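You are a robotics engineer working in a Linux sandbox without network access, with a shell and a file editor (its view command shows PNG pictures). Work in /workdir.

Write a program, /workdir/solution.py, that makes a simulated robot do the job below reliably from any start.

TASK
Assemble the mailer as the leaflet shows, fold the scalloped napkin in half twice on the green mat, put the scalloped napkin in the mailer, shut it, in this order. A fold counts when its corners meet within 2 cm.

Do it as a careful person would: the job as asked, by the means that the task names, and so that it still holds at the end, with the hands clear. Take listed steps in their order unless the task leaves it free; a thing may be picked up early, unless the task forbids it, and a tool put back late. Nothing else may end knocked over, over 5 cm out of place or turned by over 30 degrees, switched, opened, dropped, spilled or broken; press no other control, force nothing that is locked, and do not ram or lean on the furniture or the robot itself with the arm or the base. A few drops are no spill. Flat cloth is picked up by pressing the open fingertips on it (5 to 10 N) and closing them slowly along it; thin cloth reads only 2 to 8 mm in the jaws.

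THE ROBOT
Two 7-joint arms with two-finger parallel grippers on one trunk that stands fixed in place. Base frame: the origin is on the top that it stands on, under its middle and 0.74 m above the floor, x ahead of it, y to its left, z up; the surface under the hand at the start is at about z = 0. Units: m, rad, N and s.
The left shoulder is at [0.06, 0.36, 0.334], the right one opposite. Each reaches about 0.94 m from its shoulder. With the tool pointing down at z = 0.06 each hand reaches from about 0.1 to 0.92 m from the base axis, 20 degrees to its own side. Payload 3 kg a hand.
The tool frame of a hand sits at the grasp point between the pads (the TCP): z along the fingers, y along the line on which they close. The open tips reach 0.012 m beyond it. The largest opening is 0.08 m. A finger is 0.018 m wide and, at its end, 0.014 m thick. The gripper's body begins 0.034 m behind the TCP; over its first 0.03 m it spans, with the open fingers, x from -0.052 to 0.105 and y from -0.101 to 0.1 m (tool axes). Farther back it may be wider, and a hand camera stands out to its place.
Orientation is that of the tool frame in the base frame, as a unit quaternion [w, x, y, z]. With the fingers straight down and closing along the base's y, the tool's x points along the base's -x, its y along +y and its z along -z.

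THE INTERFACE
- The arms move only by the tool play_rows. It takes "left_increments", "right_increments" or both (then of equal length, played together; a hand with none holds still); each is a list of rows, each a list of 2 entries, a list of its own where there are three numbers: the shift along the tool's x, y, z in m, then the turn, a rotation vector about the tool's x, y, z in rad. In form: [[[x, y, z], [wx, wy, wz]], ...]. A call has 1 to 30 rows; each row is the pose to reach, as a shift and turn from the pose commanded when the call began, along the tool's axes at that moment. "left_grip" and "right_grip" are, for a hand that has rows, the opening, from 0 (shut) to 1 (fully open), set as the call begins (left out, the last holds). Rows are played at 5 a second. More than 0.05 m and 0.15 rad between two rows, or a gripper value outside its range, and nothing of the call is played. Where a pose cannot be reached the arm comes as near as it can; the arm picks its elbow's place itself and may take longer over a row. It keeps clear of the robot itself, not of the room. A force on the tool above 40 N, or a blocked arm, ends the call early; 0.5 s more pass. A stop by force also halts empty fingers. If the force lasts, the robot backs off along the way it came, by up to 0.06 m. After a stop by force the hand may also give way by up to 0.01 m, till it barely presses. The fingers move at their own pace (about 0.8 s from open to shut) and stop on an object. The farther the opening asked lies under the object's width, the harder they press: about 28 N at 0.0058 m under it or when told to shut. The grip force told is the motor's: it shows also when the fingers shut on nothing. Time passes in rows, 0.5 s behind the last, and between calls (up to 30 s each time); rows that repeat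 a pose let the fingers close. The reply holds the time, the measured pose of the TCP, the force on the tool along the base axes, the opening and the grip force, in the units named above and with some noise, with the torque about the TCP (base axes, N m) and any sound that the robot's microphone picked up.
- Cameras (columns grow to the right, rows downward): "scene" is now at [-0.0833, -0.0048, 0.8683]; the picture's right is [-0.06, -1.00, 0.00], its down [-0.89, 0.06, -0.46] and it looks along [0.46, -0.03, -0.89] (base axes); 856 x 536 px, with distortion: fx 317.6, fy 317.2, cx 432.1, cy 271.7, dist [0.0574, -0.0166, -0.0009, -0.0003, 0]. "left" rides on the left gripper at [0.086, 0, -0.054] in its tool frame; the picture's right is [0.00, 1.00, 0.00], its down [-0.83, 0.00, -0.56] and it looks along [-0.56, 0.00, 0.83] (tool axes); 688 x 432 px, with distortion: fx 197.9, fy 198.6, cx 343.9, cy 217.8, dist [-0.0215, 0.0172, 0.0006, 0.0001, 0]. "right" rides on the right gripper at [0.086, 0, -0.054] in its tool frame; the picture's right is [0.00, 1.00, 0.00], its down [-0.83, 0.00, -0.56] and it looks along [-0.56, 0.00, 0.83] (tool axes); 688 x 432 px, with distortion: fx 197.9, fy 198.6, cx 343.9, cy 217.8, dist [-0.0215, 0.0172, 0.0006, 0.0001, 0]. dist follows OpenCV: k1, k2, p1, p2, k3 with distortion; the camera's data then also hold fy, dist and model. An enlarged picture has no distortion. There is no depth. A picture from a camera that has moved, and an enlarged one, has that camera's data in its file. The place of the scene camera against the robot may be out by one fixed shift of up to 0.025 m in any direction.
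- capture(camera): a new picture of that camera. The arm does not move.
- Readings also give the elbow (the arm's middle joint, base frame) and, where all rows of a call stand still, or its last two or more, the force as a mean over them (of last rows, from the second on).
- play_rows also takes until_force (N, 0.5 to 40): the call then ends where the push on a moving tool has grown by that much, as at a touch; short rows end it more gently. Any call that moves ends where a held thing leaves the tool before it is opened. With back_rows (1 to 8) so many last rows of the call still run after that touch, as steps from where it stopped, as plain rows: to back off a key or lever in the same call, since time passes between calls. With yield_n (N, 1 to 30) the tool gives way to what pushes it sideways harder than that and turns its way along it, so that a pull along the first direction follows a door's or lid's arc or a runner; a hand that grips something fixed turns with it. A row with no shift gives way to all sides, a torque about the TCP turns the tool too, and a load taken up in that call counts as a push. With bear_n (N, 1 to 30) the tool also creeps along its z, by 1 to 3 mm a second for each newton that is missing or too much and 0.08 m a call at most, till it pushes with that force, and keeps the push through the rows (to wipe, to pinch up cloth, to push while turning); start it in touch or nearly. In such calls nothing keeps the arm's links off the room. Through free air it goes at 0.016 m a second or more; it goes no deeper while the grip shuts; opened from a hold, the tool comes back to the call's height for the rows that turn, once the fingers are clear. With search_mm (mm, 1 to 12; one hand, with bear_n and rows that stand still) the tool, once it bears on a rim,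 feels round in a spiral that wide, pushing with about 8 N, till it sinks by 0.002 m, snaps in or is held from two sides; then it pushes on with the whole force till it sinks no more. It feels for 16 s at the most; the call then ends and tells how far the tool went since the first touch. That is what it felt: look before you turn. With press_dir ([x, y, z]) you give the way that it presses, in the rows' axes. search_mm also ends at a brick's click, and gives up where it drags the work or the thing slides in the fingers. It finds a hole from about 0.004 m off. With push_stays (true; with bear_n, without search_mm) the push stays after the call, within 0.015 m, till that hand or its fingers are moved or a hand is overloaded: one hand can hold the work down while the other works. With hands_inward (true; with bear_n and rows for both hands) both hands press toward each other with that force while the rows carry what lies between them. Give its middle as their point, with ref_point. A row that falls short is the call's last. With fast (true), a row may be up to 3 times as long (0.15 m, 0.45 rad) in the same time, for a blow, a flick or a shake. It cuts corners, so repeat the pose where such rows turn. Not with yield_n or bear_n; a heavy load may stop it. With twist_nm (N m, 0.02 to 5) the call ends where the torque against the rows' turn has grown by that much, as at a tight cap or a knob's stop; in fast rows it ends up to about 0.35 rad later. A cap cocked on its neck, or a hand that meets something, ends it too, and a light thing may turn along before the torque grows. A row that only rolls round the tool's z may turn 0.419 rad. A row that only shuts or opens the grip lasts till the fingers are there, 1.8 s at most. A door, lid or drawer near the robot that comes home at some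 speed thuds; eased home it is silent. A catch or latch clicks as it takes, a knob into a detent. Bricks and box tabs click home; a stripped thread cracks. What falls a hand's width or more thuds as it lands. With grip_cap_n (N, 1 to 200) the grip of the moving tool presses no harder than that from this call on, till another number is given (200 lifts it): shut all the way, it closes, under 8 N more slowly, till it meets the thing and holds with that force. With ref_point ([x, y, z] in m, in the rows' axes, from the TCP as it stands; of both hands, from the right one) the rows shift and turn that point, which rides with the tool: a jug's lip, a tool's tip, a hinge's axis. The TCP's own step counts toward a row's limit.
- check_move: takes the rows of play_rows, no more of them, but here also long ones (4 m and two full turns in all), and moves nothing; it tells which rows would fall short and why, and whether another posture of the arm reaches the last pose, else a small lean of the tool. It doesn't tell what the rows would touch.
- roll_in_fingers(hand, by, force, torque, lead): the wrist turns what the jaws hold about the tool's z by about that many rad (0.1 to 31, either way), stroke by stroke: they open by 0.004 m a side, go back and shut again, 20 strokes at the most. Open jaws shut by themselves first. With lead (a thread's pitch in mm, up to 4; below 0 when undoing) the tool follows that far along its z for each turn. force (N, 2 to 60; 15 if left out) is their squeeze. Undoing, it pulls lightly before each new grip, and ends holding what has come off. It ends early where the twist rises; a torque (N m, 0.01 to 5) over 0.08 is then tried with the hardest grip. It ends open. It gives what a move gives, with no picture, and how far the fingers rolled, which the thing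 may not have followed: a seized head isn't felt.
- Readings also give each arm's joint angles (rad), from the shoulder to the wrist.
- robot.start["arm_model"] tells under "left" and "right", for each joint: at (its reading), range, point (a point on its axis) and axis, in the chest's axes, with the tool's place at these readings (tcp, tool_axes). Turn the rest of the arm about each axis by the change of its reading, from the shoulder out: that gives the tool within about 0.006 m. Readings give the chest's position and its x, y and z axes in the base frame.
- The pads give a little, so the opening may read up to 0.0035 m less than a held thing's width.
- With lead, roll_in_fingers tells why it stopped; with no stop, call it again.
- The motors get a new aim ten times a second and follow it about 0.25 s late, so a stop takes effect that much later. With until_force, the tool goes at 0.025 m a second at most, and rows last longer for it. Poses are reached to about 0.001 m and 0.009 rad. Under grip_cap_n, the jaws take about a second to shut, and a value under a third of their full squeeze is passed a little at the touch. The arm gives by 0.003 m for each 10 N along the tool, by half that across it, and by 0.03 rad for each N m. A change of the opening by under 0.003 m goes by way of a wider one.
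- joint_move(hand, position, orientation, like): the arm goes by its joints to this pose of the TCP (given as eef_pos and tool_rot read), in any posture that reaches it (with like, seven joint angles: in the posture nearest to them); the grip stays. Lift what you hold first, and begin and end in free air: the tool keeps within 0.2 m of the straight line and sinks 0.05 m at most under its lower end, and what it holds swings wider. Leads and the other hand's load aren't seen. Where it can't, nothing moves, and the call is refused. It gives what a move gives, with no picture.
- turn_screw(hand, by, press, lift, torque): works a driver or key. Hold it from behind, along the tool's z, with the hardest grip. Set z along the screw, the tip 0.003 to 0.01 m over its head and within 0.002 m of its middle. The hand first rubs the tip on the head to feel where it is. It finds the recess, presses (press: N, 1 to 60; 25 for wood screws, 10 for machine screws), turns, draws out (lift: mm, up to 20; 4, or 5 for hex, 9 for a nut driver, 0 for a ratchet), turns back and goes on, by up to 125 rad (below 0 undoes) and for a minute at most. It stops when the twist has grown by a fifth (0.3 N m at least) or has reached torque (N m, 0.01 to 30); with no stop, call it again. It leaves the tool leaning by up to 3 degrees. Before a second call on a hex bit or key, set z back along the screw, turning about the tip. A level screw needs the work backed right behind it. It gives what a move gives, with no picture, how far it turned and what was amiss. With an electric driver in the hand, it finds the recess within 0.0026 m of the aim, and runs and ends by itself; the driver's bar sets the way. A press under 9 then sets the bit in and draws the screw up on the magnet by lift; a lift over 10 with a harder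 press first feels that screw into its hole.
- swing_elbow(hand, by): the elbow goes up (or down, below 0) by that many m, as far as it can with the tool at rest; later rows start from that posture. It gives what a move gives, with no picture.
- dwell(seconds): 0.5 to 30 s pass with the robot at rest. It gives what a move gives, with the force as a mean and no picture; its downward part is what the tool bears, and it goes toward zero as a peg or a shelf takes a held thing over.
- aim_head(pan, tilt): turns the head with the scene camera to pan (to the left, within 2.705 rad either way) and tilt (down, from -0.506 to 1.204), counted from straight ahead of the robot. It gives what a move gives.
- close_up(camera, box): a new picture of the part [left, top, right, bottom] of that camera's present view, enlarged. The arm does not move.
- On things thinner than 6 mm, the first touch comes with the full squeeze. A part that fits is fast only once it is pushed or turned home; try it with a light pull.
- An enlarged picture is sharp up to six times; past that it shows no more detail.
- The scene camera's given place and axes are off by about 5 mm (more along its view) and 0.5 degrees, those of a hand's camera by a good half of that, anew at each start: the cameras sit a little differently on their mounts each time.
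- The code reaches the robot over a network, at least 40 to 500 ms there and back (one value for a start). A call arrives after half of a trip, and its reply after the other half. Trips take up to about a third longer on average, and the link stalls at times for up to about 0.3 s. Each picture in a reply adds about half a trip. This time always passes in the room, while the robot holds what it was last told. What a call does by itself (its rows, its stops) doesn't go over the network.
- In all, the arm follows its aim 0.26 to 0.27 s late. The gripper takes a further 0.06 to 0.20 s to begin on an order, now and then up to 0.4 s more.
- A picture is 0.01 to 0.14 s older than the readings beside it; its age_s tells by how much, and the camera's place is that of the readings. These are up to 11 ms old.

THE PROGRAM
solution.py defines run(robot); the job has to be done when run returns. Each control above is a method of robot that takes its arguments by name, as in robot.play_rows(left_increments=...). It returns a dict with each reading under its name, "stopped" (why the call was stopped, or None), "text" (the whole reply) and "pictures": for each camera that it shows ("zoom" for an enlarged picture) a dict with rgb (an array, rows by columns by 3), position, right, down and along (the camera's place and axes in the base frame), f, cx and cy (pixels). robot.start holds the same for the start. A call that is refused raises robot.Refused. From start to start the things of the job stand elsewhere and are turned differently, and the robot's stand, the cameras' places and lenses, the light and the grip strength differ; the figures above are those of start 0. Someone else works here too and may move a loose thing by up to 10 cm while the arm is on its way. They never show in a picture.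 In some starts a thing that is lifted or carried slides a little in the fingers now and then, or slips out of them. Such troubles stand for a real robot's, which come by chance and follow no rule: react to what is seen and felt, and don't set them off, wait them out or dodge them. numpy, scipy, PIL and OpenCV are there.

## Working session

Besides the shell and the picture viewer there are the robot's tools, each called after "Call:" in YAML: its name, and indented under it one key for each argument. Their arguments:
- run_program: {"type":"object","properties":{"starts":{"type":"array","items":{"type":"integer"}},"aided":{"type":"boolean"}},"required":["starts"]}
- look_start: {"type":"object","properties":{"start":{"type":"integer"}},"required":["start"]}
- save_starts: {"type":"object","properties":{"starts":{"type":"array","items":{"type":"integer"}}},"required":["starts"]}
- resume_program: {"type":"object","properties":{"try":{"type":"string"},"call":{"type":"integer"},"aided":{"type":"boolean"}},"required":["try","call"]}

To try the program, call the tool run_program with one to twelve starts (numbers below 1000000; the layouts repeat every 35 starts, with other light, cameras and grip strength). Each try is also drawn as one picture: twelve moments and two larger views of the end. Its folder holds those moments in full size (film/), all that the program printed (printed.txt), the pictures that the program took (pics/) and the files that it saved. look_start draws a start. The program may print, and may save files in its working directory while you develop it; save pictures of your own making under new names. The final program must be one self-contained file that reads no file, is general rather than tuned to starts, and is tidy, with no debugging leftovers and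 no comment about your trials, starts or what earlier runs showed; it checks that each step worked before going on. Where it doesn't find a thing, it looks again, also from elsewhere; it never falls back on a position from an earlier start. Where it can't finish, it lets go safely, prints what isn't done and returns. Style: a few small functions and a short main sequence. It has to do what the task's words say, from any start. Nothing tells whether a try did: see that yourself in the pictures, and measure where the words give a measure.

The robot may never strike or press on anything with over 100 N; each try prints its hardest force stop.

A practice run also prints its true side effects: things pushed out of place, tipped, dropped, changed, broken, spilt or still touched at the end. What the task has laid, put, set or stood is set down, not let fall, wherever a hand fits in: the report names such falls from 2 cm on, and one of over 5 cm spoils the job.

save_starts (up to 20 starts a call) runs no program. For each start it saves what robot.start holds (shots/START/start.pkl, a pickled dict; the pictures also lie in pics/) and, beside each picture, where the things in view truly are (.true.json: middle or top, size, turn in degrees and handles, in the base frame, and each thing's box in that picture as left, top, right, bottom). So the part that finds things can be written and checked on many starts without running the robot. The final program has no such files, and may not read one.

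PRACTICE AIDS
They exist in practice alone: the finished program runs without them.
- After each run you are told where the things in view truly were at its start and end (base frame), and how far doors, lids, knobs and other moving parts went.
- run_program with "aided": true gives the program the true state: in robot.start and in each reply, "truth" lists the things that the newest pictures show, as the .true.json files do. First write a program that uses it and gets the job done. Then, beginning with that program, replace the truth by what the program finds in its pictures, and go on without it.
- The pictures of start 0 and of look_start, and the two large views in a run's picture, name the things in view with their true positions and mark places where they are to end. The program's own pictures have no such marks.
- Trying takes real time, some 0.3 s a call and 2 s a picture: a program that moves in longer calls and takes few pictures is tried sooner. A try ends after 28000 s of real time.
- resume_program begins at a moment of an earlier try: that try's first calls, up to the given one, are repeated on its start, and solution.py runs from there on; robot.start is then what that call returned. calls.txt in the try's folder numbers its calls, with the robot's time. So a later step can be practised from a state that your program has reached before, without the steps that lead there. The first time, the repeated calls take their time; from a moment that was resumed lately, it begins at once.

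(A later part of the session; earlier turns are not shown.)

Call:
run_program:
  starts: [0,1,2,3,4,5,9,12,14,20,21,25]
  aided: true

```text
start 0: the program ran to its end; ended at 110 s after 55 calls; force stops 0; side effects: none; picture: runs/059_start0/film.png
truly, at the start (base frame, m): mailer middle [0.413, -0.335, 0.002], turned 133.0 degrees; scalloped napkin middle [0.366, 0.079, 0.003], its own corners [[0.237, 0.201, 0.004], [0.243, -0.044, 0.004], [0.49, -0.039, 0.004], [0.484, 0.205, 0.004]], 100% lying open; green mat top [0.37, 0.08, 0.003], turned -90.0 degrees; mailer inside top [0.41, -0.338, 0.003], turned 133.0 degrees; mailer leaflet middle [0.647, 0.063, 0.133], turned -90.0 degrees; mailer left outer wall middle [0.497, -0.425, 0.002], turned to 0.0 degrees (shut 90.0, open 0.0); mailer front wall middle [0.494, -0.26, 0.002], turned to 0.0 degrees (shut 90.0, open 0.0); mailer back wall middle [0.332, -0.41, 0.002], turned to -0.0 degrees (shut 90.0, open 0.0); mailer left wall top middle [0.515, -0.445, 0.002], turned to 0.0 degrees (shut 90.0, open 0.0); mailer right outer wall middle [0.33, -0.245, 0.002], turned to 0.0 degrees (shut 90.0, open 0.0); mailer left inner wall middle [0.534, -0.464, 0.002], turned to 0.0 degrees (shut 90.0, open 0.0); mailer left front ear middle [0.584, -0.358, 0.002], turned to -0.0 degrees (shut 90.0, open 0.0); mailer left back ear middle [0.425, -0.507, 0.002], turned to 0.0 degrees (shut 90.0, open 0.0); mailer right wall top middle [0.311, -0.225, 0.002], turned to 0.0 degrees (shut 90.0, open 0.0); mailer right front ear middle [0.402, -0.163, 0.002], turned to -0.0 degrees (shut 90.0, open 0.0); mailer right back ear middle [0.242, -0.312, 0.002], turned to 0.0 degrees (shut 90.0,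 open 0.0)
truly, at the end (base frame, m): mailer middle [0.413, -0.335, 0.002], turned 133.0 degrees; scalloped napkin middle [0.41, 0.035, 0.009], its own corners [[0.484, 0.0, 0.012], [0.465, -0.01, 0.004], [0.479, -0.013, 0.01], [0.475, -0.011, 0.011]], 25% lying open; green mat top [0.37, 0.08, 0.003], turned -90.0 degrees; mailer inside top [0.41, -0.338, 0.003], turned 133.0 degrees; mailer right front ear middle [0.402, -0.163, 0.002], turned to -0.0 degrees (shut 90.0, open 0.0); mailer front wall middle [0.494, -0.26, 0.002], turned to 0.0 degrees (shut 90.0, open 0.0); round seal middle [0.437, 0.375, 0.05], turned -90.0 degrees; mailer right outer wall middle [0.33, -0.245, 0.002], turned to 0.0 degrees (shut 90.0, open 0.0); mailer right wall top middle [0.311, -0.225, 0.002], turned to 0.0 degrees (shut 90.0, open 0.0); mailer right inner wall middle [0.293, -0.206, 0.002], turned to 0.0 degrees (shut 90.0, open 0.0); seal block middle [0.465, 0.375, 0.025], turned -90.0 degrees; teal hemmed napkin middle [0.294, 0.386, 0.002], its own corners [[0.229, 0.443, 0.001], [0.228, 0.438, 0.002], [0.233, 0.439, 0.003], [0.234, 0.441, 0.003]], 27% lying open; mailer right back ear middle [0.242, -0.312, 0.002], turned to 0.0 degrees (shut 90.0, open 0.0); mailer back wall middle [0.332, -0.41, 0.002], turned to -0.0 degrees (shut 90.0, open 0.0); mailer left front ear middle [0.584, -0.358, 0.002], turned to -0.0 degrees (shut 90.0, open 0.0); purple hemmed napkin middle [0.454, 0.531, 0.002], its own corners [[0.391, 0.591, 0.001], [0.39, 0.585, 0.002], [0.395, 0.586, 0.003], [0.396, 0.588, 0.003]], 27% lying open
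truly, parts that move: mailer left outer wall turns from 90 (shut) to 0 (open) degrees: 0 at the start, 0 to 0 on the way, 0 at the end; mailer front wall turns from 90 (shut) to 0 (open) degrees: 0 at the start, 0 to 0 on the way, 0 at the end; mailer back wall turns from 90 (shut) to 0 (open) degrees: -0 at the start, -0 to -0 on the way, -0 at the end; mailer left wall top turns from 90 (shut) to 0 (open) degrees: 0 at the start, 0 to 0 on the way, 0 at the end; mailer right outer wall turns from 90 (shut) to 0 (open) degrees: 0 at the start, 0 to 0 on the way, 0 at the end; mailer left inner wall turns from 90 (shut) to 0 (open) degrees: 0 at the start, 0 to 0 on the way, 0 at the end; mailer left front ear turns from 90 (shut) to 0 (open) degrees: -0 at the start, -0 to -0 on the way, -0 at the end; mailer left back ear turns from 90 (shut) to 0 (open) degrees: 0 at the start, 0 to 0 on the way, 0 at the end
variant ('A', 30, 40, 8, 0, 40)
     route spare left -0.002 [0.362  0.1607 0.0382]
l-2/4 w29.7|l3/0 w1.8|r-2/3 w30.2|r3/-1 w1.6|
fold1 [[92,124,4],[94,-120,4],[92,-124,5],[90,120,5]] span 248
r-1/3 w39.8|r3/0 w3.1|
fold2 [[93,-97,12],[95,-117,4],[96,-119,5],[90,-102,9]] span 23
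tidy2 [[97,-113,12],[96,-122,4],[96,-124,5],[94,-116,9]] span 13
r-1/6 w40.1|r3/0 w2.8|
laid [[114,-80,12],[95,-90,4],[109,-93,10],[105,-91,11]] span 23

start 1: the program ran to its end; ended at 121 s after 65 calls; force stops 5, the hardest at 43 N; side effects: none; picture: runs/059_start1/film.png
truly, at the start (base frame, m): mailer middle [0.314, -0.428, 0.002], turned 114.0 degrees; scalloped napkin middle [0.366, 0.029, 0.003], its own corners [[0.238, 0.151, 0.004], [0.244, -0.094, 0.004], [0.49, -0.089, 0.004], [0.484, 0.155, 0.004]], 100% lying open; green mat top [0.37, 0.03, 0.003], turned -90.0 degrees; mailer inside top [0.31, -0.429, 0.003], turned 114.0 degrees; mailer leaflet middle [0.628, 0.073, 0.133], turned -91.0 degrees; mailer front wall middle [0.415, -0.384, 0.002], turned to 0.0 degrees (shut 90.0, open 0.0); mailer right outer wall middle [0.265, -0.316, 0.002], turned to 0.0 degrees (shut 90.0, open 0.0); mailer right front ear middle [0.361, -0.261, 0.002], turned to -0.0 degrees (shut 90.0, open 0.0); mailer left outer wall middle [0.363, -0.54, 0.002], turned to 0.0 degrees (shut 90.0, open 0.0); mailer right wall top middle [0.254, -0.29, 0.002], turned to 0.0 degrees (shut 90.0, open 0.0); mailer left front ear middle [0.468, -0.507, 0.002], turned to -0.0 degrees (shut 90.0, open 0.0); mailer back wall middle [0.213, -0.472, 0.002], turned to -0.0 degrees (shut 90.0, open 0.0); mailer left wall top middle [0.374, -0.565, 0.002], turned to 0.0 degrees (shut 90.0, open 0.0); mailer right inner wall middle [0.243, -0.266, 0.002], turned to 0.0 degrees (shut 90.0, open 0.0); mailer left inner wall middle [0.385, -0.59, 0.002], turned to 0.0 degrees (shut 90.0, open 0.0); mailer right back ear middle [0.16, -0.349, 0.002], turned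 to 0.0 degrees (shut 90.0, open 0.0)
truly, at the end (base frame, m): mailer middle [0.314, -0.428, 0.002], turned 114.0 degrees; scalloped napkin middle [0.193, 0.043, 0.006], its own corners [[0.091, 0.141, 0.001], [0.155, -0.096, 0.001], [0.243, -0.047, 0.004], [0.223, 0.177, 0.004]], 56% lying open; green mat top [0.37, 0.03, 0.003], turned -90.0 degrees; mailer inside top [0.31, -0.429, 0.003], turned 114.0 degrees; mailer right front ear middle [0.361, -0.261, 0.002], turned to -0.0 degrees (shut 90.0, open 0.0); round seal middle [0.437, 0.325, 0.05], turned -90.0 degrees; mailer front wall middle [0.415, -0.384, 0.002], turned to 0.0 degrees (shut 90.0, open 0.0); seal block middle [0.465, 0.325, 0.025], turned -90.0 degrees; mailer right outer wall middle [0.265, -0.316, 0.002], turned to 0.0 degrees (shut 90.0, open 0.0); mailer right wall top middle [0.254, -0.29, 0.002], turned to 0.0 degrees (shut 90.0, open 0.0); teal hemmed napkin middle [0.294, 0.336, 0.002], its own corners [[0.229, 0.393, 0.001], [0.228, 0.388, 0.002], [0.233, 0.389, 0.003], [0.234, 0.391, 0.003]], 27% lying open; mailer right inner wall middle [0.243, -0.266, 0.002], turned to 0.0 degrees (shut 90.0, open 0.0); purple hemmed napkin middle [0.454, 0.481, 0.002], its own corners [[0.391, 0.541, 0.001], [0.39, 0.535, 0.002], [0.395, 0.536, 0.003], [0.396, 0.538, 0.003]], 27% lying open; green hemmed napkin middle [0.289, 0.496, 0.002], its own corners [[0.231, 0.56, 0.001], [0.229, 0.554, 0.002], [0.234, 0.555, 0.003], [0.235, 0.557, 0.003]], 27% lying open; mailer left front ear middle [0.468, -0.507, 0.002], turned to -0.0 degrees (shut 90.0, open 0.0); mailer right back ear middle [0.16, -0.349, 0.002], turned to 0.0 degrees (shut 90.0, open 0.0)
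truly, parts that move: mailer front wall turns from 90 (shut) to 0 (open) degrees: 0 at the start, 0 to 0 on the way, 0 at the end; mailer right outer wall turns from 90 (shut) to 0 (open) degrees: 0 at the start, 0 to 0 on the way, 0 at the end; mailer right front ear turns from 90 (shut) to 0 (open) degrees: -0 at the start, -0 to -0 on the way, -0 at the end; mailer left outer wall turns from 90 (shut) to 0 (open) degrees: 0 at the start, 0 to 0 on the way, 0 at the end; mailer right wall top turns from 90 (shut) to 0 (open) degrees: 0 at the start, 0 to 0 on the way, 0 at the end; mailer left front ear turns from 90 (shut) to 0 (open) degrees: -0 at the start, -0 to -0 on the way, -0 at the end; mailer back wall turns from 90 (shut) to 0 (open) degrees: -0 at the start, -0 to -0 on the way, -0 at the end; mailer left wall top turns from 90 (shut) to 0 (open) degrees: 0 at the start, 0 to 0 on the way, 0 at the end
variant ('B', 35, 40, 8, 1, 50)
     route spare right 0.013 [ 0.3655 -0.0492  0.0382]
STOP  row 5  l3/1 w0.1|STOP  row 3  l3/0 w0.0|STOP  row 3  l3/1 w0.0|STOP  row 4  r3/0 w0.0|r3/-0 w7.3|
fold1 [[-136,119,4],[-123,-125,4],[118,-116,4],[109,128,4]] span 346
tidy1 [[-279,111,1],[-215,-126,1],[-127,-77,4],[-147,147,4]] span 281
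     route spare right -0.002 [0.1036 0.1417 0.0364]
r3/-0 w13.1|r3/0 w13.6|r3/-0 w12.9|
fold2 [[-279,111,1],[-215,-126,1],[-127,-77,4],[-147,147,4]] span 281

start 2: the program ran to its end; ended at 128 s after 64 calls; force stops 3, the hardest at 40 N; side effects: none; picture: runs/059_start2/film.png
truly, at the start (base frame, m): mailer middle [0.329, -0.228, 0.002], turned 70.0 degrees; scalloped napkin middle [0.366, 0.179, 0.003], its own corners [[0.238, 0.3, 0.004], [0.243, 0.056, 0.004], [0.49, 0.06, 0.004], [0.484, 0.305, 0.004]], 100% lying open; green mat top [0.37, 0.18, 0.003], turned -90.0 degrees; mailer inside top [0.325, -0.227, 0.003], turned 70.0 degrees; mailer leaflet middle [0.628, 0.223, 0.133], turned -88.0 degrees; mailer front wall middle [0.433, -0.266, 0.002], turned to 0.0 degrees (shut 90.0, open 0.0); mailer left front ear middle [0.385, -0.391, 0.002], turned to -0.0 degrees (shut 90.0, open 0.0); mailer right front ear middle [0.478, -0.14, 0.002], turned to -0.0 degrees (shut 90.0, open 0.0); mailer left outer wall middle [0.287, -0.343, 0.002], turned to 0.0 degrees (shut 90.0, open 0.0); mailer right outer wall middle [0.371, -0.113, 0.002], turned to 0.0 degrees (shut 90.0, open 0.0); mailer left wall top middle [0.277, -0.369, 0.002], turned to 0.0 degrees (shut 90.0, open 0.0); mailer right wall top middle [0.381, -0.087, 0.002], turned to 0.0 degrees (shut 90.0, open 0.0); mailer left inner wall middle [0.268, -0.394, 0.002], turned to 0.0 degrees (shut 90.0, open 0.0); round seal middle [0.437, 0.475, 0.05], turned -90.0 degrees; mailer right inner wall middle [0.39, -0.062, 0.002], turned to 0.0 degrees (shut 90.0, open 0.0); seal block middle [0.465, 0.475, 0.025], turned -90.0 degrees
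truly, at the end (base frame, m): mailer middle [0.327, -0.239, 0.002], turned 69.0 degrees; scalloped napkin middle [0.394, -0.033, 0.009], its own corners [[0.354, -0.072, 0.004], [0.473, -0.056, 0.001], [0.509, -0.063, 0.001], [0.325, 0.085, 0.004]], 41% lying open; green mat top [0.37, 0.18, 0.003], turned -90.0 degrees; mailer inside top [0.323, -0.238, 0.003], turned 69.0 degrees; mailer right wall top middle [0.382, -0.1, 0.002], turned to -0.0 degrees (shut 90.0, open 0.0); mailer right outer wall middle [0.372, -0.125, 0.002], turned to -0.0 degrees (shut 90.0, open 0.0); mailer right inner wall middle [0.391, -0.075, 0.002], turned to 0.0 degrees (shut 90.0, open 0.0); mailer right front ear middle [0.478, -0.155, 0.002], turned to -0.0 degrees (shut 90.0, open 0.0); round seal middle [0.437, 0.475, 0.05], turned -90.0 degrees; mailer right back ear middle [0.274, -0.075, 0.002], turned to -0.0 degrees (shut 90.0, open 0.0); seal block middle [0.465, 0.475, 0.025], turned -90.0 degrees; mailer front wall middle [0.43, -0.28, 0.002], turned to -0.0 degrees (shut 90.0, open 0.0); teal hemmed napkin middle [0.295, 0.485, 0.002], its own corners [[0.229, 0.543, 0.001], [0.228, 0.538, 0.002], [0.233, 0.538, 0.003], [0.234, 0.541, 0.003]], 27% lying open; mailer back wall middle [0.224, -0.199, 0.002], turned to 0.0 degrees (shut 90.0, open 0.0); purple hemmed napkin middle [0.455, 0.63, 0.002], its own corners [[0.391, 0.691, 0.001], [0.39, 0.685, 0.002], [0.395, 0.686, 0.003], [0.396, 0.688, 0.003]], 27% lying open; green hemmed napkin middle [0.29, 0.646, 0.002], its own corners [[0.231, 0.71, 0.001], [0.229, 0.704, 0.002], [0.234, 0.705, 0.003], [0.235, 0.707, 0.003]], 27% lying open
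truly, parts that move: mailer front wall turns from 90 (shut) to 0 (open) degrees: 0 at the start, 0 to 0 on the way, -0 at the end; mailer left front ear turns from 90 (shut) to 0 (open) degrees: -0 at the start, -0 to -0 on the way, -0 at the end; mailer right front ear turns from 90 (shut) to 0 (open) degrees: -0 at the start, -0 to -0 on the way, -0 at the end; mailer left outer wall turns from 90 (shut) to 0 (open) degrees: 0 at the start, 0 to 0 on the way, 0 at the end; mailer right outer wall turns from 90 (shut) to 0 (open) degrees: 0 at the start, 0 to 0 on the way, -0 at the end; mailer left wall top turns from 90 (shut) to 0 (open) degrees: 0 at the start, 0 to 0 on the way, 0 at the end; mailer right wall top turns from 90 (shut) to 0 (open) degrees: 0 at the start, 0 to 0 on the way, -0 at the end; mailer left inner wall turns from 90 (shut) to 0 (open) degrees: 0 at the start, 0 to 0 on the way, 0 at the end
variant ('C', 30, 40, 8, 2, 40)
STOP  row 4  l3/0 w29.7|STOP  row 3  l3/-0 w29.9|STOP  row 4  l3/1 w29.9|r0/7 w30.3|r1/6 w1.6|r3/2 w1.6|
fold1 [[-28,-68,4],[79,-133,4],[86,-160,4],[129,80,4]] span 244
tidy1 [[-78,-205,1],[24,-191,1],[56,-204,1],[-33,-64,4]] span 166
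r1/5 w39.4|r1/6 w2.0|r3/1 w1.8|r1/6 w38.9|r0/5 w0.2|r3/-1 w0.1|r1/6 w39.8|r-0/5 w0.1|r3/1 w0.1|
fold2 [[-16,-252,4],[103,-236,1],[139,-243,1],[-45,-95,4]] span 236

start 3: the program ran to its end; ended at 110 s after 60 calls; force stops 0; side effects: none; picture: runs/059_start3/film.png
truly, at the start (base frame, m): mailer middle [0.299, -0.195, 0.002], turned 82.0 degrees; scalloped napkin middle [0.366, 0.179, 0.003], its own corners [[0.238, 0.3, 0.004], [0.243, 0.056, 0.004], [0.49, 0.06, 0.004], [0.484, 0.305, 0.004]], 100% lying open; green mat top [0.37, 0.18, 0.003], turned -90.0 degrees; mailer inside top [0.295, -0.194, 0.003], turned 82.0 degrees; mailer leaflet middle [0.642, 0.195, 0.133], turned -91.0 degrees; mailer front wall middle [0.408, -0.211, 0.002], turned to 0.0 degrees (shut 90.0, open 0.0); mailer left front ear middle [0.388, -0.343, 0.002], turned to -0.0 degrees (shut 90.0, open 0.0); round seal middle [0.437, 0.475, 0.05], turned -90.0 degrees; mailer right front ear middle [0.427, -0.078, 0.002], turned to -0.0 degrees (shut 90.0, open 0.0); mailer left outer wall middle [0.282, -0.316, 0.002], turned to 0.0 degrees (shut 90.0, open 0.0); seal block middle [0.465, 0.475, 0.025], turned -90.0 degrees; mailer left wall top middle [0.278, -0.343, 0.002], turned to 0.0 degrees (shut 90.0, open 0.0); mailer left inner wall middle [0.274, -0.37, 0.002], turned to 0.0 degrees (shut 90.0, open 0.0); mailer right outer wall middle [0.317, -0.074, 0.002], turned to 0.0 degrees (shut 90.0, open 0.0); mailer right wall top middle [0.321, -0.046, 0.002], turned to 0.0 degrees (shut 90.0, open 0.0); mailer right inner wall middle [0.325, -0.02, 0.002], turned to 0.0 degrees (shut 90.0, open 0.0)
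truly, at the end (base frame, m): mailer middle [0.299, -0.195, 0.002], turned 82.0 degrees; scalloped napkin middle [0.386, 0.15, 0.009], its own corners [[0.433, 0.091, 0.019], [0.436, 0.099, 0.004], [0.453, 0.09, 0.005], [0.454, 0.094, 0.006]], 25% lying open; green mat top [0.37, 0.18, 0.003], turned -90.0 degrees; mailer inside top [0.295, -0.194, 0.003], turned 82.0 degrees; mailer right front ear middle [0.427, -0.078, 0.002], turned to -0.0 degrees (shut 90.0, open 0.0); round seal middle [0.437, 0.475, 0.05], turned -90.0 degrees; mailer front wall middle [0.408, -0.211, 0.002], turned to 0.0 degrees (shut 90.0, open 0.0); mailer right outer wall middle [0.317, -0.074, 0.002], turned to 0.0 degrees (shut 90.0, open 0.0); mailer right wall top middle [0.321, -0.046, 0.002], turned to 0.0 degrees (shut 90.0, open 0.0); mailer right inner wall middle [0.325, -0.02, 0.002], turned to 0.0 degrees (shut 90.0, open 0.0); seal block middle [0.465, 0.475, 0.025], turned -90.0 degrees; teal hemmed napkin middle [0.295, 0.485, 0.002], its own corners [[0.229, 0.543, 0.001], [0.228, 0.538, 0.002], [0.233, 0.538, 0.003], [0.234, 0.541, 0.003]], 27% lying open; purple hemmed napkin middle [0.455, 0.63, 0.002], its own corners [[0.391, 0.691, 0.001], [0.39, 0.685, 0.002], [0.395, 0.686, 0.003], [0.396, 0.688, 0.003]], 27% lying open; green hemmed napkin middle [0.29, 0.646, 0.002], its own corners [[0.231, 0.71, 0.001], [0.229, 0.704, 0.002], [0.234, 0.705, 0.003], [0.235, 0.707, 0.003]], 27% lying open; mailer right back ear middle [0.21, -0.047, 0.002], turned to 0.0 degrees (shut 90.0, open 0.0); mailer left front ear middle [0.388, -0.343, 0.002], turned to -0.0 degrees (shut 90.0, open 0.0)
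truly, parts that move: mailer front wall turns from 90 (shut) to 0 (open) degrees: 0 at the start, 0 to 0 on the way, 0 at the end; mailer left front ear turns from 90 (shut) to 0 (open) degrees: -0 at the start, -0 to -0 on the way, -0 at the end; mailer right front ear turns from 90 (shut) to 0 (open) degrees: -0 at the start, -0 to -0 on the way, -0 at the end; mailer left outer wall turns from 90 (shut) to 0 (open) degrees: 0 at the start, 0 to 0 on the way, 0 at the end; mailer left wall top turns from 90 (shut) to 0 (open) degrees: 0 at the start, 0 to 0 on the way, 0 at the end; mailer left inner wall turns from 90 (shut) to 0 (open) degrees: 0 at the start, 0 to 0 on the way, 0 at the end; mailer right outer wall turns from 90 (shut) to 0 (open) degrees: 0 at the start, 0 to 0 on the way, 0 at the end; mailer right wall top turns from 90 (shut) to 0 (open) degrees: 0 at the start, 0 to 0 on the way, 0 at the end
variant ('A', 30, 40, 12, 1, 30)
l-2/2 w29.9|l3/0 w2.3|r-2/6 w30.2|r3/1 w2.0|
fold1 [[77,132,4],[83,-113,4],[104,-118,4],[100,126,4]] span 251
tidy1 [[64,136,4],[66,-106,4],[85,-108,4],[78,134,4]] span 245
r-1/4 w40.2|r3/-0 w2.3|
fold2 [[62,-101,18],[67,-102,4],[87,-103,4],[81,-103,6]] span 29
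r-1/6 w30.2|r3/-0 w2.6|
laid [[63,-89,19],[66,-81,4],[83,-90,5],[84,-86,6]] span 25

start 4: the program ran to its end; ended at 102 s after 57 calls; force stops 3, the hardest at 40 N; side effects: none; picture: runs/059_start4/film.png
truly, at the start (base frame, m): mailer middle [0.274, -0.28, 0.002], turned -156.0 degrees; scalloped napkin middle [0.316, 0.129, 0.003], its own corners [[0.187, 0.251, 0.004], [0.193, 0.006, 0.004], [0.44, 0.011, 0.004], [0.434, 0.255, 0.004]], 100% lying open; green mat top [0.32, 0.13, 0.003], turned -90.0 degrees; mailer inside top [0.275, -0.283, 0.003], turned -156.0 degrees; mailer leaflet middle [0.594, 0.118, 0.133], turned -89.0 degrees; mailer left lid wing middle [0.46, -0.443, 0.002], turned to 0.0 degrees (shut 90.0, open 0.0); mailer left back ear middle [0.44, -0.325, 0.002], turned to 0.0 degrees (shut 90.0, open 0.0); mailer left inner wall middle [0.435, -0.208, 0.002], turned to 0.0 degrees (shut 90.0, open 0.0); mailer left wall top middle [0.411, -0.219, 0.002], turned to 0.0 degrees (shut 90.0, open 0.0); mailer lid middle [0.362, -0.48, 0.002], turned to 0.0 degrees (shut 90.0, open 0.0); mailer left outer wall middle [0.386, -0.23, 0.002], turned to 0.0 degrees (shut 90.0, open 0.0); mailer back wall middle [0.318, -0.381, 0.002], turned to -0.0 degrees (shut 90.0, open 0.0); mailer tuck flap middle [0.405, -0.577, 0.002], turned to 0.0 degrees (shut 90.0, open 0.0); mailer left front ear middle [0.352, -0.125, 0.002], turned to -0.0 degrees (shut 90.0, open 0.0); mailer right lid wing middle [0.269, -0.528, 0.002], turned to 0.0 degrees (shut 90.0, open 0.0)
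truly, at the end (base frame, m): mailer middle [0.274, -0.28, 0.002], turned -156.0 degrees; scalloped napkin middle [0.312, -0.062, 0.011], its own corners [[0.251, -0.102, 0.001], [0.354, -0.106, 0.004], [0.365, -0.104, 0.005], [0.268, 0.044, 0.004]], 26% lying open; green mat top [0.32, 0.13, 0.003], turned -90.0 degrees; mailer inside top [0.275, -0.283, 0.003], turned -156.0 degrees; mailer left inner wall middle [0.435, -0.208, 0.002], turned to 0.0 degrees (shut 90.0, open 0.0); round seal middle [0.387, 0.425, 0.05], turned -90.0 degrees; mailer left wall top middle [0.411, -0.219, 0.002], turned to 0.0 degrees (shut 90.0, open 0.0); mailer left outer wall middle [0.386, -0.23, 0.002], turned to -0.0 degrees (shut 90.0, open 0.0); mailer left front ear middle [0.352, -0.125, 0.002], turned to -0.0 degrees (shut 90.0, open 0.0); seal block middle [0.415, 0.425, 0.025], turned -90.0 degrees; mailer left back ear middle [0.44, -0.325, 0.002], turned to 0.0 degrees (shut 90.0, open 0.0); mailer front wall middle [0.229, -0.179, 0.002], turned to 0.0 degrees (shut 90.0, open 0.0); teal hemmed napkin middle [0.244, 0.436, 0.002], its own corners [[0.179, 0.493, 0.001], [0.178, 0.488, 0.002], [0.183, 0.489, 0.003], [0.184, 0.491, 0.003]], 27% lying open; purple hemmed napkin middle [0.404, 0.581, 0.002], its own corners [[0.341, 0.641, 0.001], [0.34, 0.635, 0.002], [0.345, 0.636, 0.003], [0.345, 0.638, 0.003]], 27% lying open; mailer back wall middle [0.318, -0.381, 0.002], turned to -0.0 degrees (shut 90.0, open 0.0); green hemmed napkin middle [0.239, 0.596, 0.002], its own corners [[0.181, 0.66, 0.001], [0.179, 0.654, 0.002], [0.184, 0.655, 0.003], [0.185, 0.657, 0.003]], 27% lying open
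truly, parts that move: mailer left lid wing turns from 90 (shut) to 0 (open) degrees: 0 at the start, 0 to 0 on the way, 0 at the end; mailer left back ear turns from 90 (shut) to 0 (open) degrees: 0 at the start, 0 to 0 on the way, 0 at the end; mailer left inner wall turns from 90 (shut) to 0 (open) degrees: 0 at the start, 0 to 0 on the way, 0 at the end; mailer left wall top turns from 90 (shut) to 0 (open) degrees: 0 at the start, 0 to 0 on the way, 0 at the end; mailer lid turns from 90 (shut) to 0 (open) degrees: 0 at the start, 0 to 0 on the way, 0 at the end; mailer left outer wall turns from 90 (shut) to 0 (open) degrees: 0 at the start, 0 to 0 on the way, -0 at the end; mailer back wall turns from 90 (shut) to 0 (open) degrees: -0 at the start, -0 to -0 on the way, -0 at the end; mailer tuck flap turns from 90 (shut) to 0 (open) degrees: 0 at the start, 0 to 0 on the way, 0 at the end
variant ('B', 35, 40, 12, 2, 50)
STOP  row 6  l3/-1 w0.3|STOP  row 4  l3/0 w0.0|STOP  row 4  l3/0 w0.0|r3/-0 w7.9|
fold1 [[-16,-89,4],[95,-125,8],[114,-126,5],[129,82,4]] span 224
tidy1 [[-81,-260,1],[25,-218,5],[41,-207,1],[-14,-84,6]] span 188
r3/0 w13.6|r3/-0 w14.1|r3/0 w13.5|
fold2 [[-69,-232,1],[34,-236,4],[45,-234,5],[-52,-86,4]] span 177

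start 5: the program ran to its end; ended at 99 s after 52 calls; force stops 2, the hardest at 40 N; side effects: none; picture: runs/059_start5/film.png
truly, at the start (base frame, m): mailer middle [0.286, -0.244, 0.002], turned -179.0 degrees; scalloped napkin middle [0.366, 0.129, 0.003], its own corners [[0.238, 0.25, 0.004], [0.243, 0.006, 0.004], [0.49, 0.01, 0.004], [0.484, 0.255, 0.004]], 100% lying open; green mat top [0.37, 0.13, 0.003], turned -90.0 degrees; mailer inside top [0.286, -0.248, 0.003], turned -179.0 degrees; mailer leaflet middle [0.64, 0.131, 0.133], turned -88.0 degrees; mailer left back ear middle [0.422, -0.35, 0.002], turned to 0.0 degrees (shut 90.0, open 0.0); mailer left lid wing middle [0.396, -0.466, 0.002], turned to 0.0 degrees (shut 90.0, open 0.0); mailer left inner wall middle [0.463, -0.24, 0.002], turned to 0.0 degrees (shut 90.0, open 0.0); mailer left wall top middle [0.436, -0.24, 0.002], turned to 0.0 degrees (shut 90.0, open 0.0); mailer left outer wall middle [0.409, -0.241, 0.002], turned to 0.0 degrees (shut 90.0, open 0.0); mailer back wall middle [0.289, -0.355, 0.002], turned to -0.0 degrees (shut 90.0, open 0.0); round seal middle [0.437, 0.425, 0.05], turned -90.0 degrees; mailer lid middle [0.291, -0.463, 0.002], turned to 0.0 degrees (shut 90.0, open 0.0); seal block middle [0.465, 0.425, 0.025], turned -90.0 degrees; mailer left front ear middle [0.417, -0.132, 0.002], turned to -0.0 degrees (shut 90.0, open 0.0); mailer tuck flap middle [0.293, -0.569, 0.002], turned to 0.0 degrees (shut 90.0, open 0.0)
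truly, at the end (base frame, m): mailer middle [0.286, -0.244, 0.002], turned -179.0 degrees; scalloped napkin middle [0.378, -0.04, 0.01], its own corners [[0.31, -0.097, 0.001], [0.461, -0.032, 0.003], [0.478, -0.038, 0.001], [0.316, 0.063, 0.004]], 36% lying open; green mat top [0.37, 0.13, 0.003], turned -90.0 degrees; mailer inside top [0.286, -0.248, 0.003], turned -179.0 degrees; mailer left front ear middle [0.417, -0.132, 0.002], turned to -0.0 degrees (shut 90.0, open 0.0); mailer left outer wall middle [0.409, -0.241, 0.002], turned to -0.0 degrees (shut 90.0, open 0.0); mailer left wall top middle [0.436, -0.24, 0.002], turned to 0.0 degrees (shut 90.0, open 0.0); mailer left inner wall middle [0.463, -0.24, 0.002], turned to 0.0 degrees (shut 90.0, open 0.0); round seal middle [0.437, 0.425, 0.05], turned -90.0 degrees; mailer front wall middle [0.284, -0.134, 0.002], turned to 0.0 degrees (shut 90.0, open 0.0); seal block middle [0.465, 0.425, 0.025], turned -90.0 degrees; teal hemmed napkin middle [0.295, 0.435, 0.002], its own corners [[0.229, 0.493, 0.001], [0.228, 0.488, 0.002], [0.233, 0.488, 0.003], [0.234, 0.491, 0.003]], 27% lying open; mailer left back ear middle [0.422, -0.35, 0.002], turned to 0.0 degrees (shut 90.0, open 0.0); purple hemmed napkin middle [0.455, 0.58, 0.002], its own corners [[0.391, 0.641, 0.001], [0.39, 0.635, 0.002], [0.395, 0.636, 0.003], [0.396, 0.638, 0.003]], 27% lying open; green hemmed napkin middle [0.29, 0.596, 0.002], its own corners [[0.231, 0.66, 0.001], [0.229, 0.654, 0.002], [0.234, 0.655, 0.003], [0.235, 0.657, 0.003]], 27% lying open; mailer back wall middle [0.289, -0.355, 0.002], turned to -0.0 degrees (shut 90.0, open 0.0)
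truly, parts that move: mailer left back ear turns from 90 (shut) to 0 (open) degrees: 0 at the start, 0 to 0 on the way, 0 at the end; mailer left lid wing turns from 90 (shut) to 0 (open) degrees: 0 at the start, 0 to 0 on the way, 0 at the end; mailer left inner wall turns from 90 (shut) to 0 (open) degrees: 0 at the start, 0 to 0 on the way, 0 at the end; mailer left wall top turns from 90 (shut) to 0 (open) degrees: 0 at the start, 0 to 0 on the way, 0 at the end; mailer left outer wall turns from 90 (shut) to 0 (open) degrees: 0 at the start, 0 to 0 on the way, -0 at the end; mailer back wall turns from 90 (shut) to 0 (open) degrees: -0 at the start, -0 to -0 on the way, -0 at the end; mailer lid turns from 90 (shut) to 0 (open) degrees: 0 at the start, 0 to 0 on the way, 0 at the end; mailer left front ear turns from 90 (shut) to 0 (open) degrees: -0 at the start, -0 to -0 on the way, -0 at the end
variant ('C', 30, 40, 12, 0, 40)
STOP  row 4  l3/-0 w29.7|STOP  row 4  l3/1 w29.7|l0/-0 w29.7|l1/2 w0.1|l3/-0 w0.1|r0/4 w30.1|r0/1 w1.7|r3/-0 w1.7|
fold1 [[-23,-77,4],[109,-112,4],[114,-115,4],[117,69,4]] span 202
tidy1 [[-96,-245,1],[25,-181,1],[35,-184,1],[-19,-72,4]] span 189
r-2/10 w39.5|r-3/6 w2.1|r3/0 w2.1|
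fold2 [[-60,-227,1],[91,-162,3],[108,-168,1],[-54,-67,4]] span 191

start 9: the program ran to its end; ended at 96 s after 50 calls; force stops 0; side effects: none; picture: runs/059_start9/film.png
truly, at the start (base frame, m): mailer middle [0.337, -0.364, 0.002], turned 120.0 degrees; scalloped napkin middle [0.316, 0.129, 0.003], its own corners [[0.187, 0.251, 0.004], [0.193, 0.006, 0.004], [0.44, 0.011, 0.004], [0.434, 0.255, 0.004]], 100% lying open; green mat top [0.32, 0.13, 0.003], turned -90.0 degrees; mailer inside top [0.333, -0.366, 0.003], turned 120.0 degrees; mailer leaflet middle [0.588, 0.126, 0.133], turned -91.0 degrees; mailer left inner wall middle [0.424, -0.518, 0.002], turned to 0.0 degrees (shut 90.0, open 0.0); mailer left wall top middle [0.411, -0.495, 0.002], turned to 0.0 degrees (shut 90.0, open 0.0); mailer left outer wall middle [0.397, -0.471, 0.002], turned to 0.0 degrees (shut 90.0, open 0.0); mailer left front ear middle [0.498, -0.427, 0.002], turned to -0.0 degrees (shut 90.0, open 0.0); mailer left back ear middle [0.308, -0.534, 0.002], turned to 0.0 degrees (shut 90.0, open 0.0); mailer front wall middle [0.433, -0.31, 0.002], turned to 0.0 degrees (shut 90.0, open 0.0); mailer back wall middle [0.24, -0.419, 0.002], turned to -0.0 degrees (shut 90.0, open 0.0); mailer right outer wall middle [0.276, -0.258, 0.002], turned to 0.0 degrees (shut 90.0, open 0.0); mailer lid middle [0.146, -0.472, 0.002], turned to 0.0 degrees (shut 90.0, open 0.0); mailer right front ear middle [0.366, -0.194, 0.002], turned to -0.0 degrees (shut 90.0, open 0.0); mailer right wall top middle [0.263, -0.234, 0.002], turned to 0.0 degrees (shut 90.0, open 0.0)
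truly, at the end (base frame, m): mailer middle [0.337, -0.364, 0.002], turned 120.0 degrees; scalloped napkin middle [0.3, -0.069, 0.01], its own corners [[0.227, -0.128, 0.001], [0.386, -0.116, 0.001], [0.393, -0.127, 0.002], [0.288, 0.06, 0.004]], 42% lying open; green mat top [0.32, 0.13, 0.003], turned -90.0 degrees; mailer inside top [0.333, -0.366, 0.003], turned 120.0 degrees; round seal middle [0.387, 0.425, 0.05], turned -90.0 degrees; mailer right front ear middle [0.366, -0.194, 0.002], turned to -0.0 degrees (shut 90.0, open 0.0); seal block middle [0.415, 0.425, 0.025], turned -90.0 degrees; mailer front wall middle [0.433, -0.31, 0.002], turned to 0.0 degrees (shut 90.0, open 0.0); mailer right outer wall middle [0.276, -0.258, 0.002], turned to -0.0 degrees (shut 90.0, open 0.0); mailer right wall top middle [0.263, -0.234, 0.002], turned to 0.0 degrees (shut 90.0, open 0.0); mailer right inner wall middle [0.25, -0.21, 0.002], turned to 0.0 degrees (shut 90.0, open 0.0); teal hemmed napkin middle [0.244, 0.436, 0.002], its own corners [[0.179, 0.493, 0.001], [0.178, 0.488, 0.002], [0.183, 0.489, 0.003], [0.184, 0.491, 0.003]], 27% lying open; purple hemmed napkin middle [0.404, 0.581, 0.002], its own corners [[0.341, 0.641, 0.001], [0.34, 0.635, 0.002], [0.345, 0.636, 0.003], [0.345, 0.638, 0.003]], 27% lying open; green hemmed napkin middle [0.239, 0.596, 0.002], its own corners [[0.181, 0.66, 0.001], [0.179, 0.654, 0.002], [0.184, 0.655, 0.003], [0.185, 0.657, 0.003]], 27% lying open; mailer left front ear middle [0.498, -0.427, 0.002], turned to -0.0 degrees (shut 90.0, open 0.0); mailer right back ear middle [0.176, -0.302, 0.002], turned to 0.0 degrees (shut 90.0, open 0.0)
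truly, parts that move: mailer left inner wall turns from 90 (shut) to 0 (open) degrees: 0 at the start, 0 to 0 on the way, 0 at the end; mailer left wall top turns from 90 (shut) to 0 (open) degrees: 0 at the start, 0 to 0 on the way, 0 at the end; mailer left outer wall turns from 90 (shut) to 0 (open) degrees: 0 at the start, 0 to 0 on the way, 0 at the end; mailer left front ear turns from 90 (shut) to 0 (open) degrees: -0 at the start, -0 to -0 on the way, -0 at the end; mailer left back ear turns from 90 (shut) to 0 (open) degrees: 0 at the start, 0 to 0 on the way, 0 at the end; mailer front wall turns from 90 (shut) to 0 (open) degrees: 0 at the start, 0 to 0 on the way, 0 at the end; mailer back wall turns from 90 (shut) to 0 (open) degrees: -0 at the start, -0 to -0 on the way, -0 at the end; mailer right outer wall turns from 90 (shut) to 0 (open) degrees: 0 at the start, 0 to 0 on the way, -0 at the end
variant ('A', 20, 30, 10, 2, 40)
l-2/9 w20.5|l3/0 w1.0|r-2/2 w20.2|r3/-0 w1.8|
fold1 [[-26,-75,4],[98,-136,4],[97,-148,4],[138,67,4]] span 219
tidy1 [[-128,-228,1],[11,-222,1],[14,-236,1],[-13,-74,4]] span 192
r-1/1 w29.5|r3/-0 w2.7|
fold2 [[-93,-258,1],[66,-246,1],[73,-257,2],[-32,-70,4]] span 214

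start 12: the program ran to its end; ended at 106 s after 51 calls; force stops 3, the hardest at 46 N; side effects: none; picture: runs/059_start12/film.png
truly, at the start (base frame, m): mailer middle [0.408, -0.252, 0.002], turned 174.0 degrees; scalloped napkin middle [0.366, 0.179, 0.003], its own corners [[0.237, 0.301, 0.004], [0.243, 0.056, 0.004], [0.49, 0.061, 0.004], [0.484, 0.305, 0.004]], 100% lying open; green mat top [0.37, 0.18, 0.003], turned -90.0 degrees; mailer inside top [0.408, -0.256, 0.003], turned 174.0 degrees; mailer leaflet middle [0.639, 0.206, 0.133], turned -88.0 degrees; mailer left outer wall middle [0.53, -0.265, 0.002], turned to 0.0 degrees (shut 90.0, open 0.0); mailer back wall middle [0.396, -0.362, 0.002], turned to -0.0 degrees (shut 90.0, open 0.0); mailer left wall top middle [0.557, -0.269, 0.002], turned to 0.0 degrees (shut 90.0, open 0.0); mailer front wall middle [0.421, -0.142, 0.002], turned to 0.0 degrees (shut 90.0, open 0.0); mailer left back ear middle [0.529, -0.375, 0.002], turned to 0.0 degrees (shut 90.0, open 0.0); mailer left inner wall middle [0.584, -0.271, 0.002], turned to 0.0 degrees (shut 90.0, open 0.0); mailer left front ear middle [0.553, -0.158, 0.002], turned to -0.0 degrees (shut 90.0, open 0.0); mailer right outer wall middle [0.287, -0.238, 0.002], turned to 0.0 degrees (shut 90.0, open 0.0); mailer right wall top middle [0.259, -0.235, 0.002], turned to 0.0 degrees (shut 90.0, open 0.0); mailer right back ear middle [0.263, -0.346, 0.002], turned to 0.0 degrees (shut 90.0, open 0.0); mailer right front ear middle [0.287, -0.128, 0.002], turned to -0.0 degrees (shut 90.0, open 0.0)
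truly, at the end (base frame, m): mailer middle [0.408, -0.252, 0.002], turned 174.0 degrees; scalloped napkin middle [0.387, 0.139, 0.008], its own corners [[0.483, 0.173, 0.004], [0.41, 0.06, 0.004], [0.449, 0.064, 0.004], [0.424, 0.066, 0.007]], 34% lying open; green mat top [0.37, 0.18, 0.003], turned -90.0 degrees; mailer inside top [0.408, -0.256, 0.003], turned 174.0 degrees; mailer front wall middle [0.421, -0.142, 0.002], turned to 0.0 degrees (shut 90.0, open 0.0); round seal middle [0.437, 0.475, 0.05], turned -90.0 degrees; mailer right front ear middle [0.287, -0.128, 0.002], turned to -0.0 degrees (shut 90.0, open 0.0); mailer left front ear middle [0.553, -0.158, 0.002], turned to -0.0 degrees (shut 90.0, open 0.0); seal block middle [0.465, 0.475, 0.025], turned -90.0 degrees; teal hemmed napkin middle [0.294, 0.486, 0.002], its own corners [[0.229, 0.543, 0.001], [0.228, 0.538, 0.002], [0.233, 0.539, 0.003], [0.234, 0.541, 0.003]], 27% lying open; mailer right outer wall middle [0.287, -0.238, 0.002], turned to 0.0 degrees (shut 90.0, open 0.0); mailer left outer wall middle [0.53, -0.265, 0.002], turned to 0.0 degrees (shut 90.0, open 0.0); mailer right wall top middle [0.259, -0.235, 0.002], turned to 0.0 degrees (shut 90.0, open 0.0); mailer left wall top middle [0.557, -0.269, 0.002], turned to 0.0 degrees (shut 90.0, open 0.0); purple hemmed napkin middle [0.454, 0.631, 0.002], its own corners [[0.391, 0.691, 0.001], [0.39, 0.685, 0.002], [0.395, 0.686, 0.003], [0.395, 0.688, 0.003]], 27% lying open; green hemmed napkin middle [0.289, 0.646, 0.002], its own corners [[0.231, 0.71, 0.001], [0.229, 0.704, 0.002], [0.234, 0.705, 0.003], [0.235, 0.707, 0.003]], 27% lying open
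truly, parts that move: mailer left outer wall turns from 90 (shut) to 0 (open) degrees: 0 at the start, 0 to 0 on the way, 0 at the end; mailer back wall turns from 90 (shut) to 0 (open) degrees: -0 at the start, -0 to -0 on the way, -0 at the end; mailer left wall top turns from 90 (shut) to 0 (open) degrees: 0 at the start, 0 to 0 on the way, 0 at the end; mailer front wall turns from 90 (shut) to 0 (open) degrees: 0 at the start, 0 to 0 on the way, 0 at the end; mailer left back ear turns from 90 (shut) to 0 (open) degrees: 0 at the start, 0 to 0 on the way, 0 at the end; mailer left inner wall turns from 90 (shut) to 0 (open) degrees: 0 at the start, 0 to 0 on the way, 0 at the end; mailer left front ear turns from 90 (shut) to 0 (open) degrees: -0 at the start, -0 to -0 on the way, -0 at the end; mailer right outer wall turns from 90 (shut) to 0 (open) degrees: 0 at the start, 0 to 0 on the way, 0 at the end
variant ('B', 30, 34, 10, 0, 30)
STOP  row 3  l3/0 w0.2|STOP  row 6  l3/0 w1.7|r3/0 w6.3|
fold1 [[80,130,4],[70,-114,4],[102,-121,4],[101,123,4]] span 252
tidy1 [[79,127,4],[39,-110,4],[74,-113,4],[87,126,4]] span 241
r3/1 w8.0|
fold2 [[113,-7,4],[40,-120,4],[79,-116,4],[54,-114,7]] span 135

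start 14: the program ran to its end; ended at 116 s after 60 calls; force stops 3, the hardest at 40 N; side effects: none; picture: runs/059_start14/film.png
truly, at the start (base frame, m): mailer middle [0.297, -0.25, 0.002], turned -110.0 degrees; scalloped napkin middle [0.366, 0.179, 0.003], its own corners [[0.238, 0.3, 0.004], [0.243, 0.056, 0.004], [0.49, 0.06, 0.004], [0.484, 0.305, 0.004]], 100% lying open; green mat top [0.37, 0.18, 0.003], turned -90.0 degrees; mailer inside top [0.3, -0.251, 0.003], turned -110.0 degrees; mailer leaflet middle [0.642, 0.253, 0.133], turned -90.0 degrees; mailer left lid wing middle [0.544, -0.23, 0.002], turned to 0.0 degrees (shut 90.0, open 0.0); mailer tuck flap middle [0.601, -0.363, 0.002], turned to 0.0 degrees (shut 90.0, open 0.0); mailer lid middle [0.502, -0.326, 0.002], turned to 0.0 degrees (shut 90.0, open 0.0); mailer left back ear middle [0.446, -0.162, 0.002], turned to 0.0 degrees (shut 90.0, open 0.0); mailer back wall middle [0.4, -0.288, 0.002], turned to -0.0 degrees (shut 90.0, open 0.0); mailer right lid wing middle [0.471, -0.426, 0.002], turned to 0.0 degrees (shut 90.0, open 0.0); round seal middle [0.437, 0.475, 0.05], turned -90.0 degrees; seal block middle [0.465, 0.475, 0.025], turned -90.0 degrees; mailer right back ear middle [0.353, -0.414, 0.002], turned to 0.0 degrees (shut 90.0, open 0.0); mailer left outer wall middle [0.339, -0.135, 0.002], turned to 0.0 degrees (shut 90.0, open 0.0); mailer left wall top middle [0.349, -0.11, 0.002], turned to 0.0 degrees (shut 90.0, open 0.0)
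truly, at the end (base frame, m): mailer middle [0.297, -0.25, 0.002], turned -110.0 degrees; scalloped napkin middle [0.382, -0.007, 0.009], its own corners [[0.3, -0.039, 0.005], [0.468, -0.03, 0.001], [0.476, -0.037, 0.001], [0.371, 0.119, 0.004]], 40% lying open; green mat top [0.37, 0.18, 0.003], turned -90.0 degrees; mailer inside top [0.3, -0.251, 0.003], turned -110.0 degrees; mailer left back ear middle [0.446, -0.162, 0.002], turned to 0.0 degrees (shut 90.0, open 0.0); mailer left inner wall middle [0.358, -0.084, 0.002], turned to 0.0 degrees (shut 90.0, open 0.0); mailer left wall top middle [0.349, -0.11, 0.002], turned to 0.0 degrees (shut 90.0, open 0.0); mailer left outer wall middle [0.339, -0.135, 0.002], turned to -0.0 degrees (shut 90.0, open 0.0); round seal middle [0.437, 0.475, 0.05], turned -90.0 degrees; seal block middle [0.465, 0.475, 0.025], turned -90.0 degrees; mailer left lid wing middle [0.544, -0.23, 0.002], turned to 0.0 degrees (shut 90.0, open 0.0); teal hemmed napkin middle [0.295, 0.485, 0.002], its own corners [[0.229, 0.543, 0.001], [0.228, 0.538, 0.002], [0.233, 0.538, 0.003], [0.234, 0.541, 0.003]], 27% lying open; mailer back wall middle [0.4, -0.288, 0.002], turned to -0.0 degrees (shut 90.0, open 0.0); mailer left front ear middle [0.24, -0.087, 0.002], turned to -0.0 degrees (shut 90.0, open 0.0); purple hemmed napkin middle [0.455, 0.63, 0.002], its own corners [[0.391, 0.691, 0.001], [0.39, 0.685, 0.002], [0.395, 0.686, 0.003], [0.396, 0.688, 0.003]], 27% lying open; green hemmed napkin middle [0.29, 0.646, 0.002], its own corners [[0.231, 0.71, 0.001], [0.229, 0.704, 0.002], [0.234, 0.705, 0.003], [0.235, 0.707, 0.003]], 27% lying open
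truly, parts that move: mailer left lid wing turns from 90 (shut) to 0 (open) degrees: 0 at the start, 0 to 0 on the way, 0 at the end; mailer tuck flap turns from 90 (shut) to 0 (open) degrees: 0 at the start, 0 to 0 on the way, 0 at the end; mailer lid turns from 90 (shut) to 0 (open) degrees: 0 at the start, 0 to 0 on the way, 0 at the end; mailer left back ear turns from 90 (shut) to 0 (open) degrees: 0 at the start, 0 to 0 on the way, 0 at the end; mailer back wall turns from 90 (shut) to 0 (open) degrees: -0 at the start, -0 to -0 on the way, -0 at the end; mailer right lid wing turns from 90 (shut) to 0 (open) degrees: 0 at the start, 0 to 0 on the way, 0 at the end; mailer right back ear turns from 90 (shut) to 0 (open) degrees: 0 at the start, 0 to 0 on the way, 0 at the end; mailer left outer wall turns from 90 (shut) to 0 (open) degrees: 0 at the start, 0 to 0 on the way, -0 at the end
variant ('C', 20, 30, 10, 1, 50)
STOP  row 4  l3/-0 w19.9|STOP  row 4  l3/0 w19.9|STOP  row 4  l3/-1 w19.9|r0/3 w19.9|r0/7 w1.9|r3/3 w1.9|
fold1 [[-16,-73,4],[120,-118,4],[123,-119,4],[116,70,4]] span 195
tidy1 [[-105,-225,1],[36,-204,1],[39,-204,1],[-10,-68,4]] span 184
r-0/9 w29.3|r-2/2 w0.0|r3/-0 w0.0|r-0/7 w30.1|r-3/12 w0.0|r3/0 w0.0|r-0/8 w29.5|r-2/3 w1.9|r3/-0 w1.9|
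fold2 [[-70,-219,5],[98,-210,1],[106,-217,1],[1,-61,4]] span 188

start 20: the program ran to its end; ended at 99 s after 56 calls; force stops 4, the hardest at 40 N; side effects: none; picture: runs/059_start20/film.png
truly, at the start (base frame, m): mailer middle [0.293, -0.359, 0.002], turned -87.0 degrees; scalloped napkin middle [0.316, 0.029, 0.003], its own corners [[0.188, 0.151, 0.004], [0.194, -0.094, 0.004], [0.44, -0.089, 0.004], [0.434, 0.155, 0.004]], 100% lying open; green mat top [0.32, 0.03, 0.003], turned -90.0 degrees; mailer inside top [0.297, -0.358, 0.003], turned -87.0 degrees; mailer leaflet middle [0.595, 0.052, 0.133], turned -90.0 degrees; mailer right back ear middle [0.409, -0.487, 0.002], turned to 0.0 degrees (shut 90.0, open 0.0); mailer right lid wing middle [0.523, -0.451, 0.002], turned to 0.0 degrees (shut 90.0, open 0.0); mailer back wall middle [0.403, -0.353, 0.002], turned to -0.0 degrees (shut 90.0, open 0.0); mailer right outer wall middle [0.299, -0.481, 0.002], turned to 0.0 degrees (shut 90.0, open 0.0); mailer right wall top middle [0.301, -0.508, 0.002], turned to 0.0 degrees (shut 90.0, open 0.0); mailer lid middle [0.512, -0.347, 0.002], turned to 0.0 degrees (shut 90.0, open 0.0); mailer right inner wall middle [0.302, -0.535, 0.002], turned to 0.0 degrees (shut 90.0, open 0.0); mailer left lid wing middle [0.512, -0.242, 0.002], turned to 0.0 degrees (shut 90.0, open 0.0); mailer left back ear middle [0.395, -0.219, 0.002], turned to 0.0 degrees (shut 90.0, open 0.0); mailer tuck flap middle [0.617, -0.342, 0.002], turned to 0.0 degrees (shut 90.0, open 0.0); mailer left inner wall middle [0.284, -0.182, 0.002], turned to 0.0 degrees (shut 90.0, open 0.0)
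truly, at the end (base frame, m): mailer middle [0.293, -0.359, 0.002], turned -87.0 degrees; scalloped napkin middle [0.333, -0.113, 0.016], its own corners [[0.289, -0.153, 0.001], [0.379, -0.094, 0.004], [0.425, -0.134, 0.004], [0.291, -0.04, 0.004]], 26% lying open; green mat top [0.32, 0.03, 0.003], turned -90.0 degrees; mailer inside top [0.297, -0.358, 0.003], turned -87.0 degrees; round seal middle [0.387, 0.325, 0.05], turned -90.0 degrees; mailer left back ear middle [0.395, -0.219, 0.002], turned to 0.0 degrees (shut 90.0, open 0.0); mailer back wall middle [0.403, -0.353, 0.002], turned to -0.0 degrees (shut 90.0, open 0.0); mailer left lid wing middle [0.512, -0.242, 0.002], turned to 0.0 degrees (shut 90.0, open 0.0); mailer lid middle [0.512, -0.347, 0.002], turned to 0.0 degrees (shut 90.0, open 0.0); seal block middle [0.415, 0.325, 0.025], turned -90.0 degrees; mailer left outer wall middle [0.287, -0.236, 0.002], turned to 0.0 degrees (shut 90.0, open 0.0); mailer left wall top middle [0.285, -0.209, 0.002], turned to -0.0 degrees (shut 90.0, open 0.0); mailer left inner wall middle [0.284, -0.182, 0.002], turned to 0.0 degrees (shut 90.0, open 0.0); teal hemmed napkin middle [0.244, 0.336, 0.002], its own corners [[0.179, 0.393, 0.001], [0.178, 0.388, 0.002], [0.183, 0.389, 0.003], [0.184, 0.391, 0.003]], 27% lying open; purple hemmed napkin middle [0.404, 0.481, 0.002], its own corners [[0.341, 0.541, 0.001], [0.34, 0.535, 0.002], [0.345, 0.536, 0.003], [0.346, 0.538, 0.003]], 27% lying open; mailer right lid wing middle [0.523, -0.451, 0.002], turned to 0.0 degrees (shut 90.0, open 0.0)
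truly, parts that move: mailer right back ear turns from 90 (shut) to 0 (open) degrees: 0 at the start, 0 to 0 on the way, 0 at the end; mailer right lid wing turns from 90 (shut) to 0 (open) degrees: 0 at the start, 0 to 0 on the way, 0 at the end; mailer back wall turns from 90 (shut) to 0 (open) degrees: -0 at the start, -0 to -0 on the way, -0 at the end; mailer right outer wall turns from 90 (shut) to 0 (open) degrees: 0 at the start, 0 to 0 on the way, 0 at the end; mailer right wall top turns from 90 (shut) to 0 (open) degrees: 0 at the start, 0 to 0 on the way, 0 at the end; mailer lid turns from 90 (shut) to 0 (open) degrees: 0 at the start, 0 to 0 on the way, 0 at the end; mailer right inner wall turns from 90 (shut) to 0 (open) degrees: 0 at the start, 0 to 0 on the way, 0 at the end; mailer left lid wing turns from 90 (shut) to 0 (open) degrees: 0 at the start, 0 to 0 on the way, 0 at the end
variant ('A', 40, 50, 12, 0, 50)
STOP  row 2  l3/-0 w40.0|STOP  row 2  l3/0 w40.0|STOP  row 2  l3/-0 w40.0|r-2/2 w40.1|STOP  row 4  r3/-0 w1.8|
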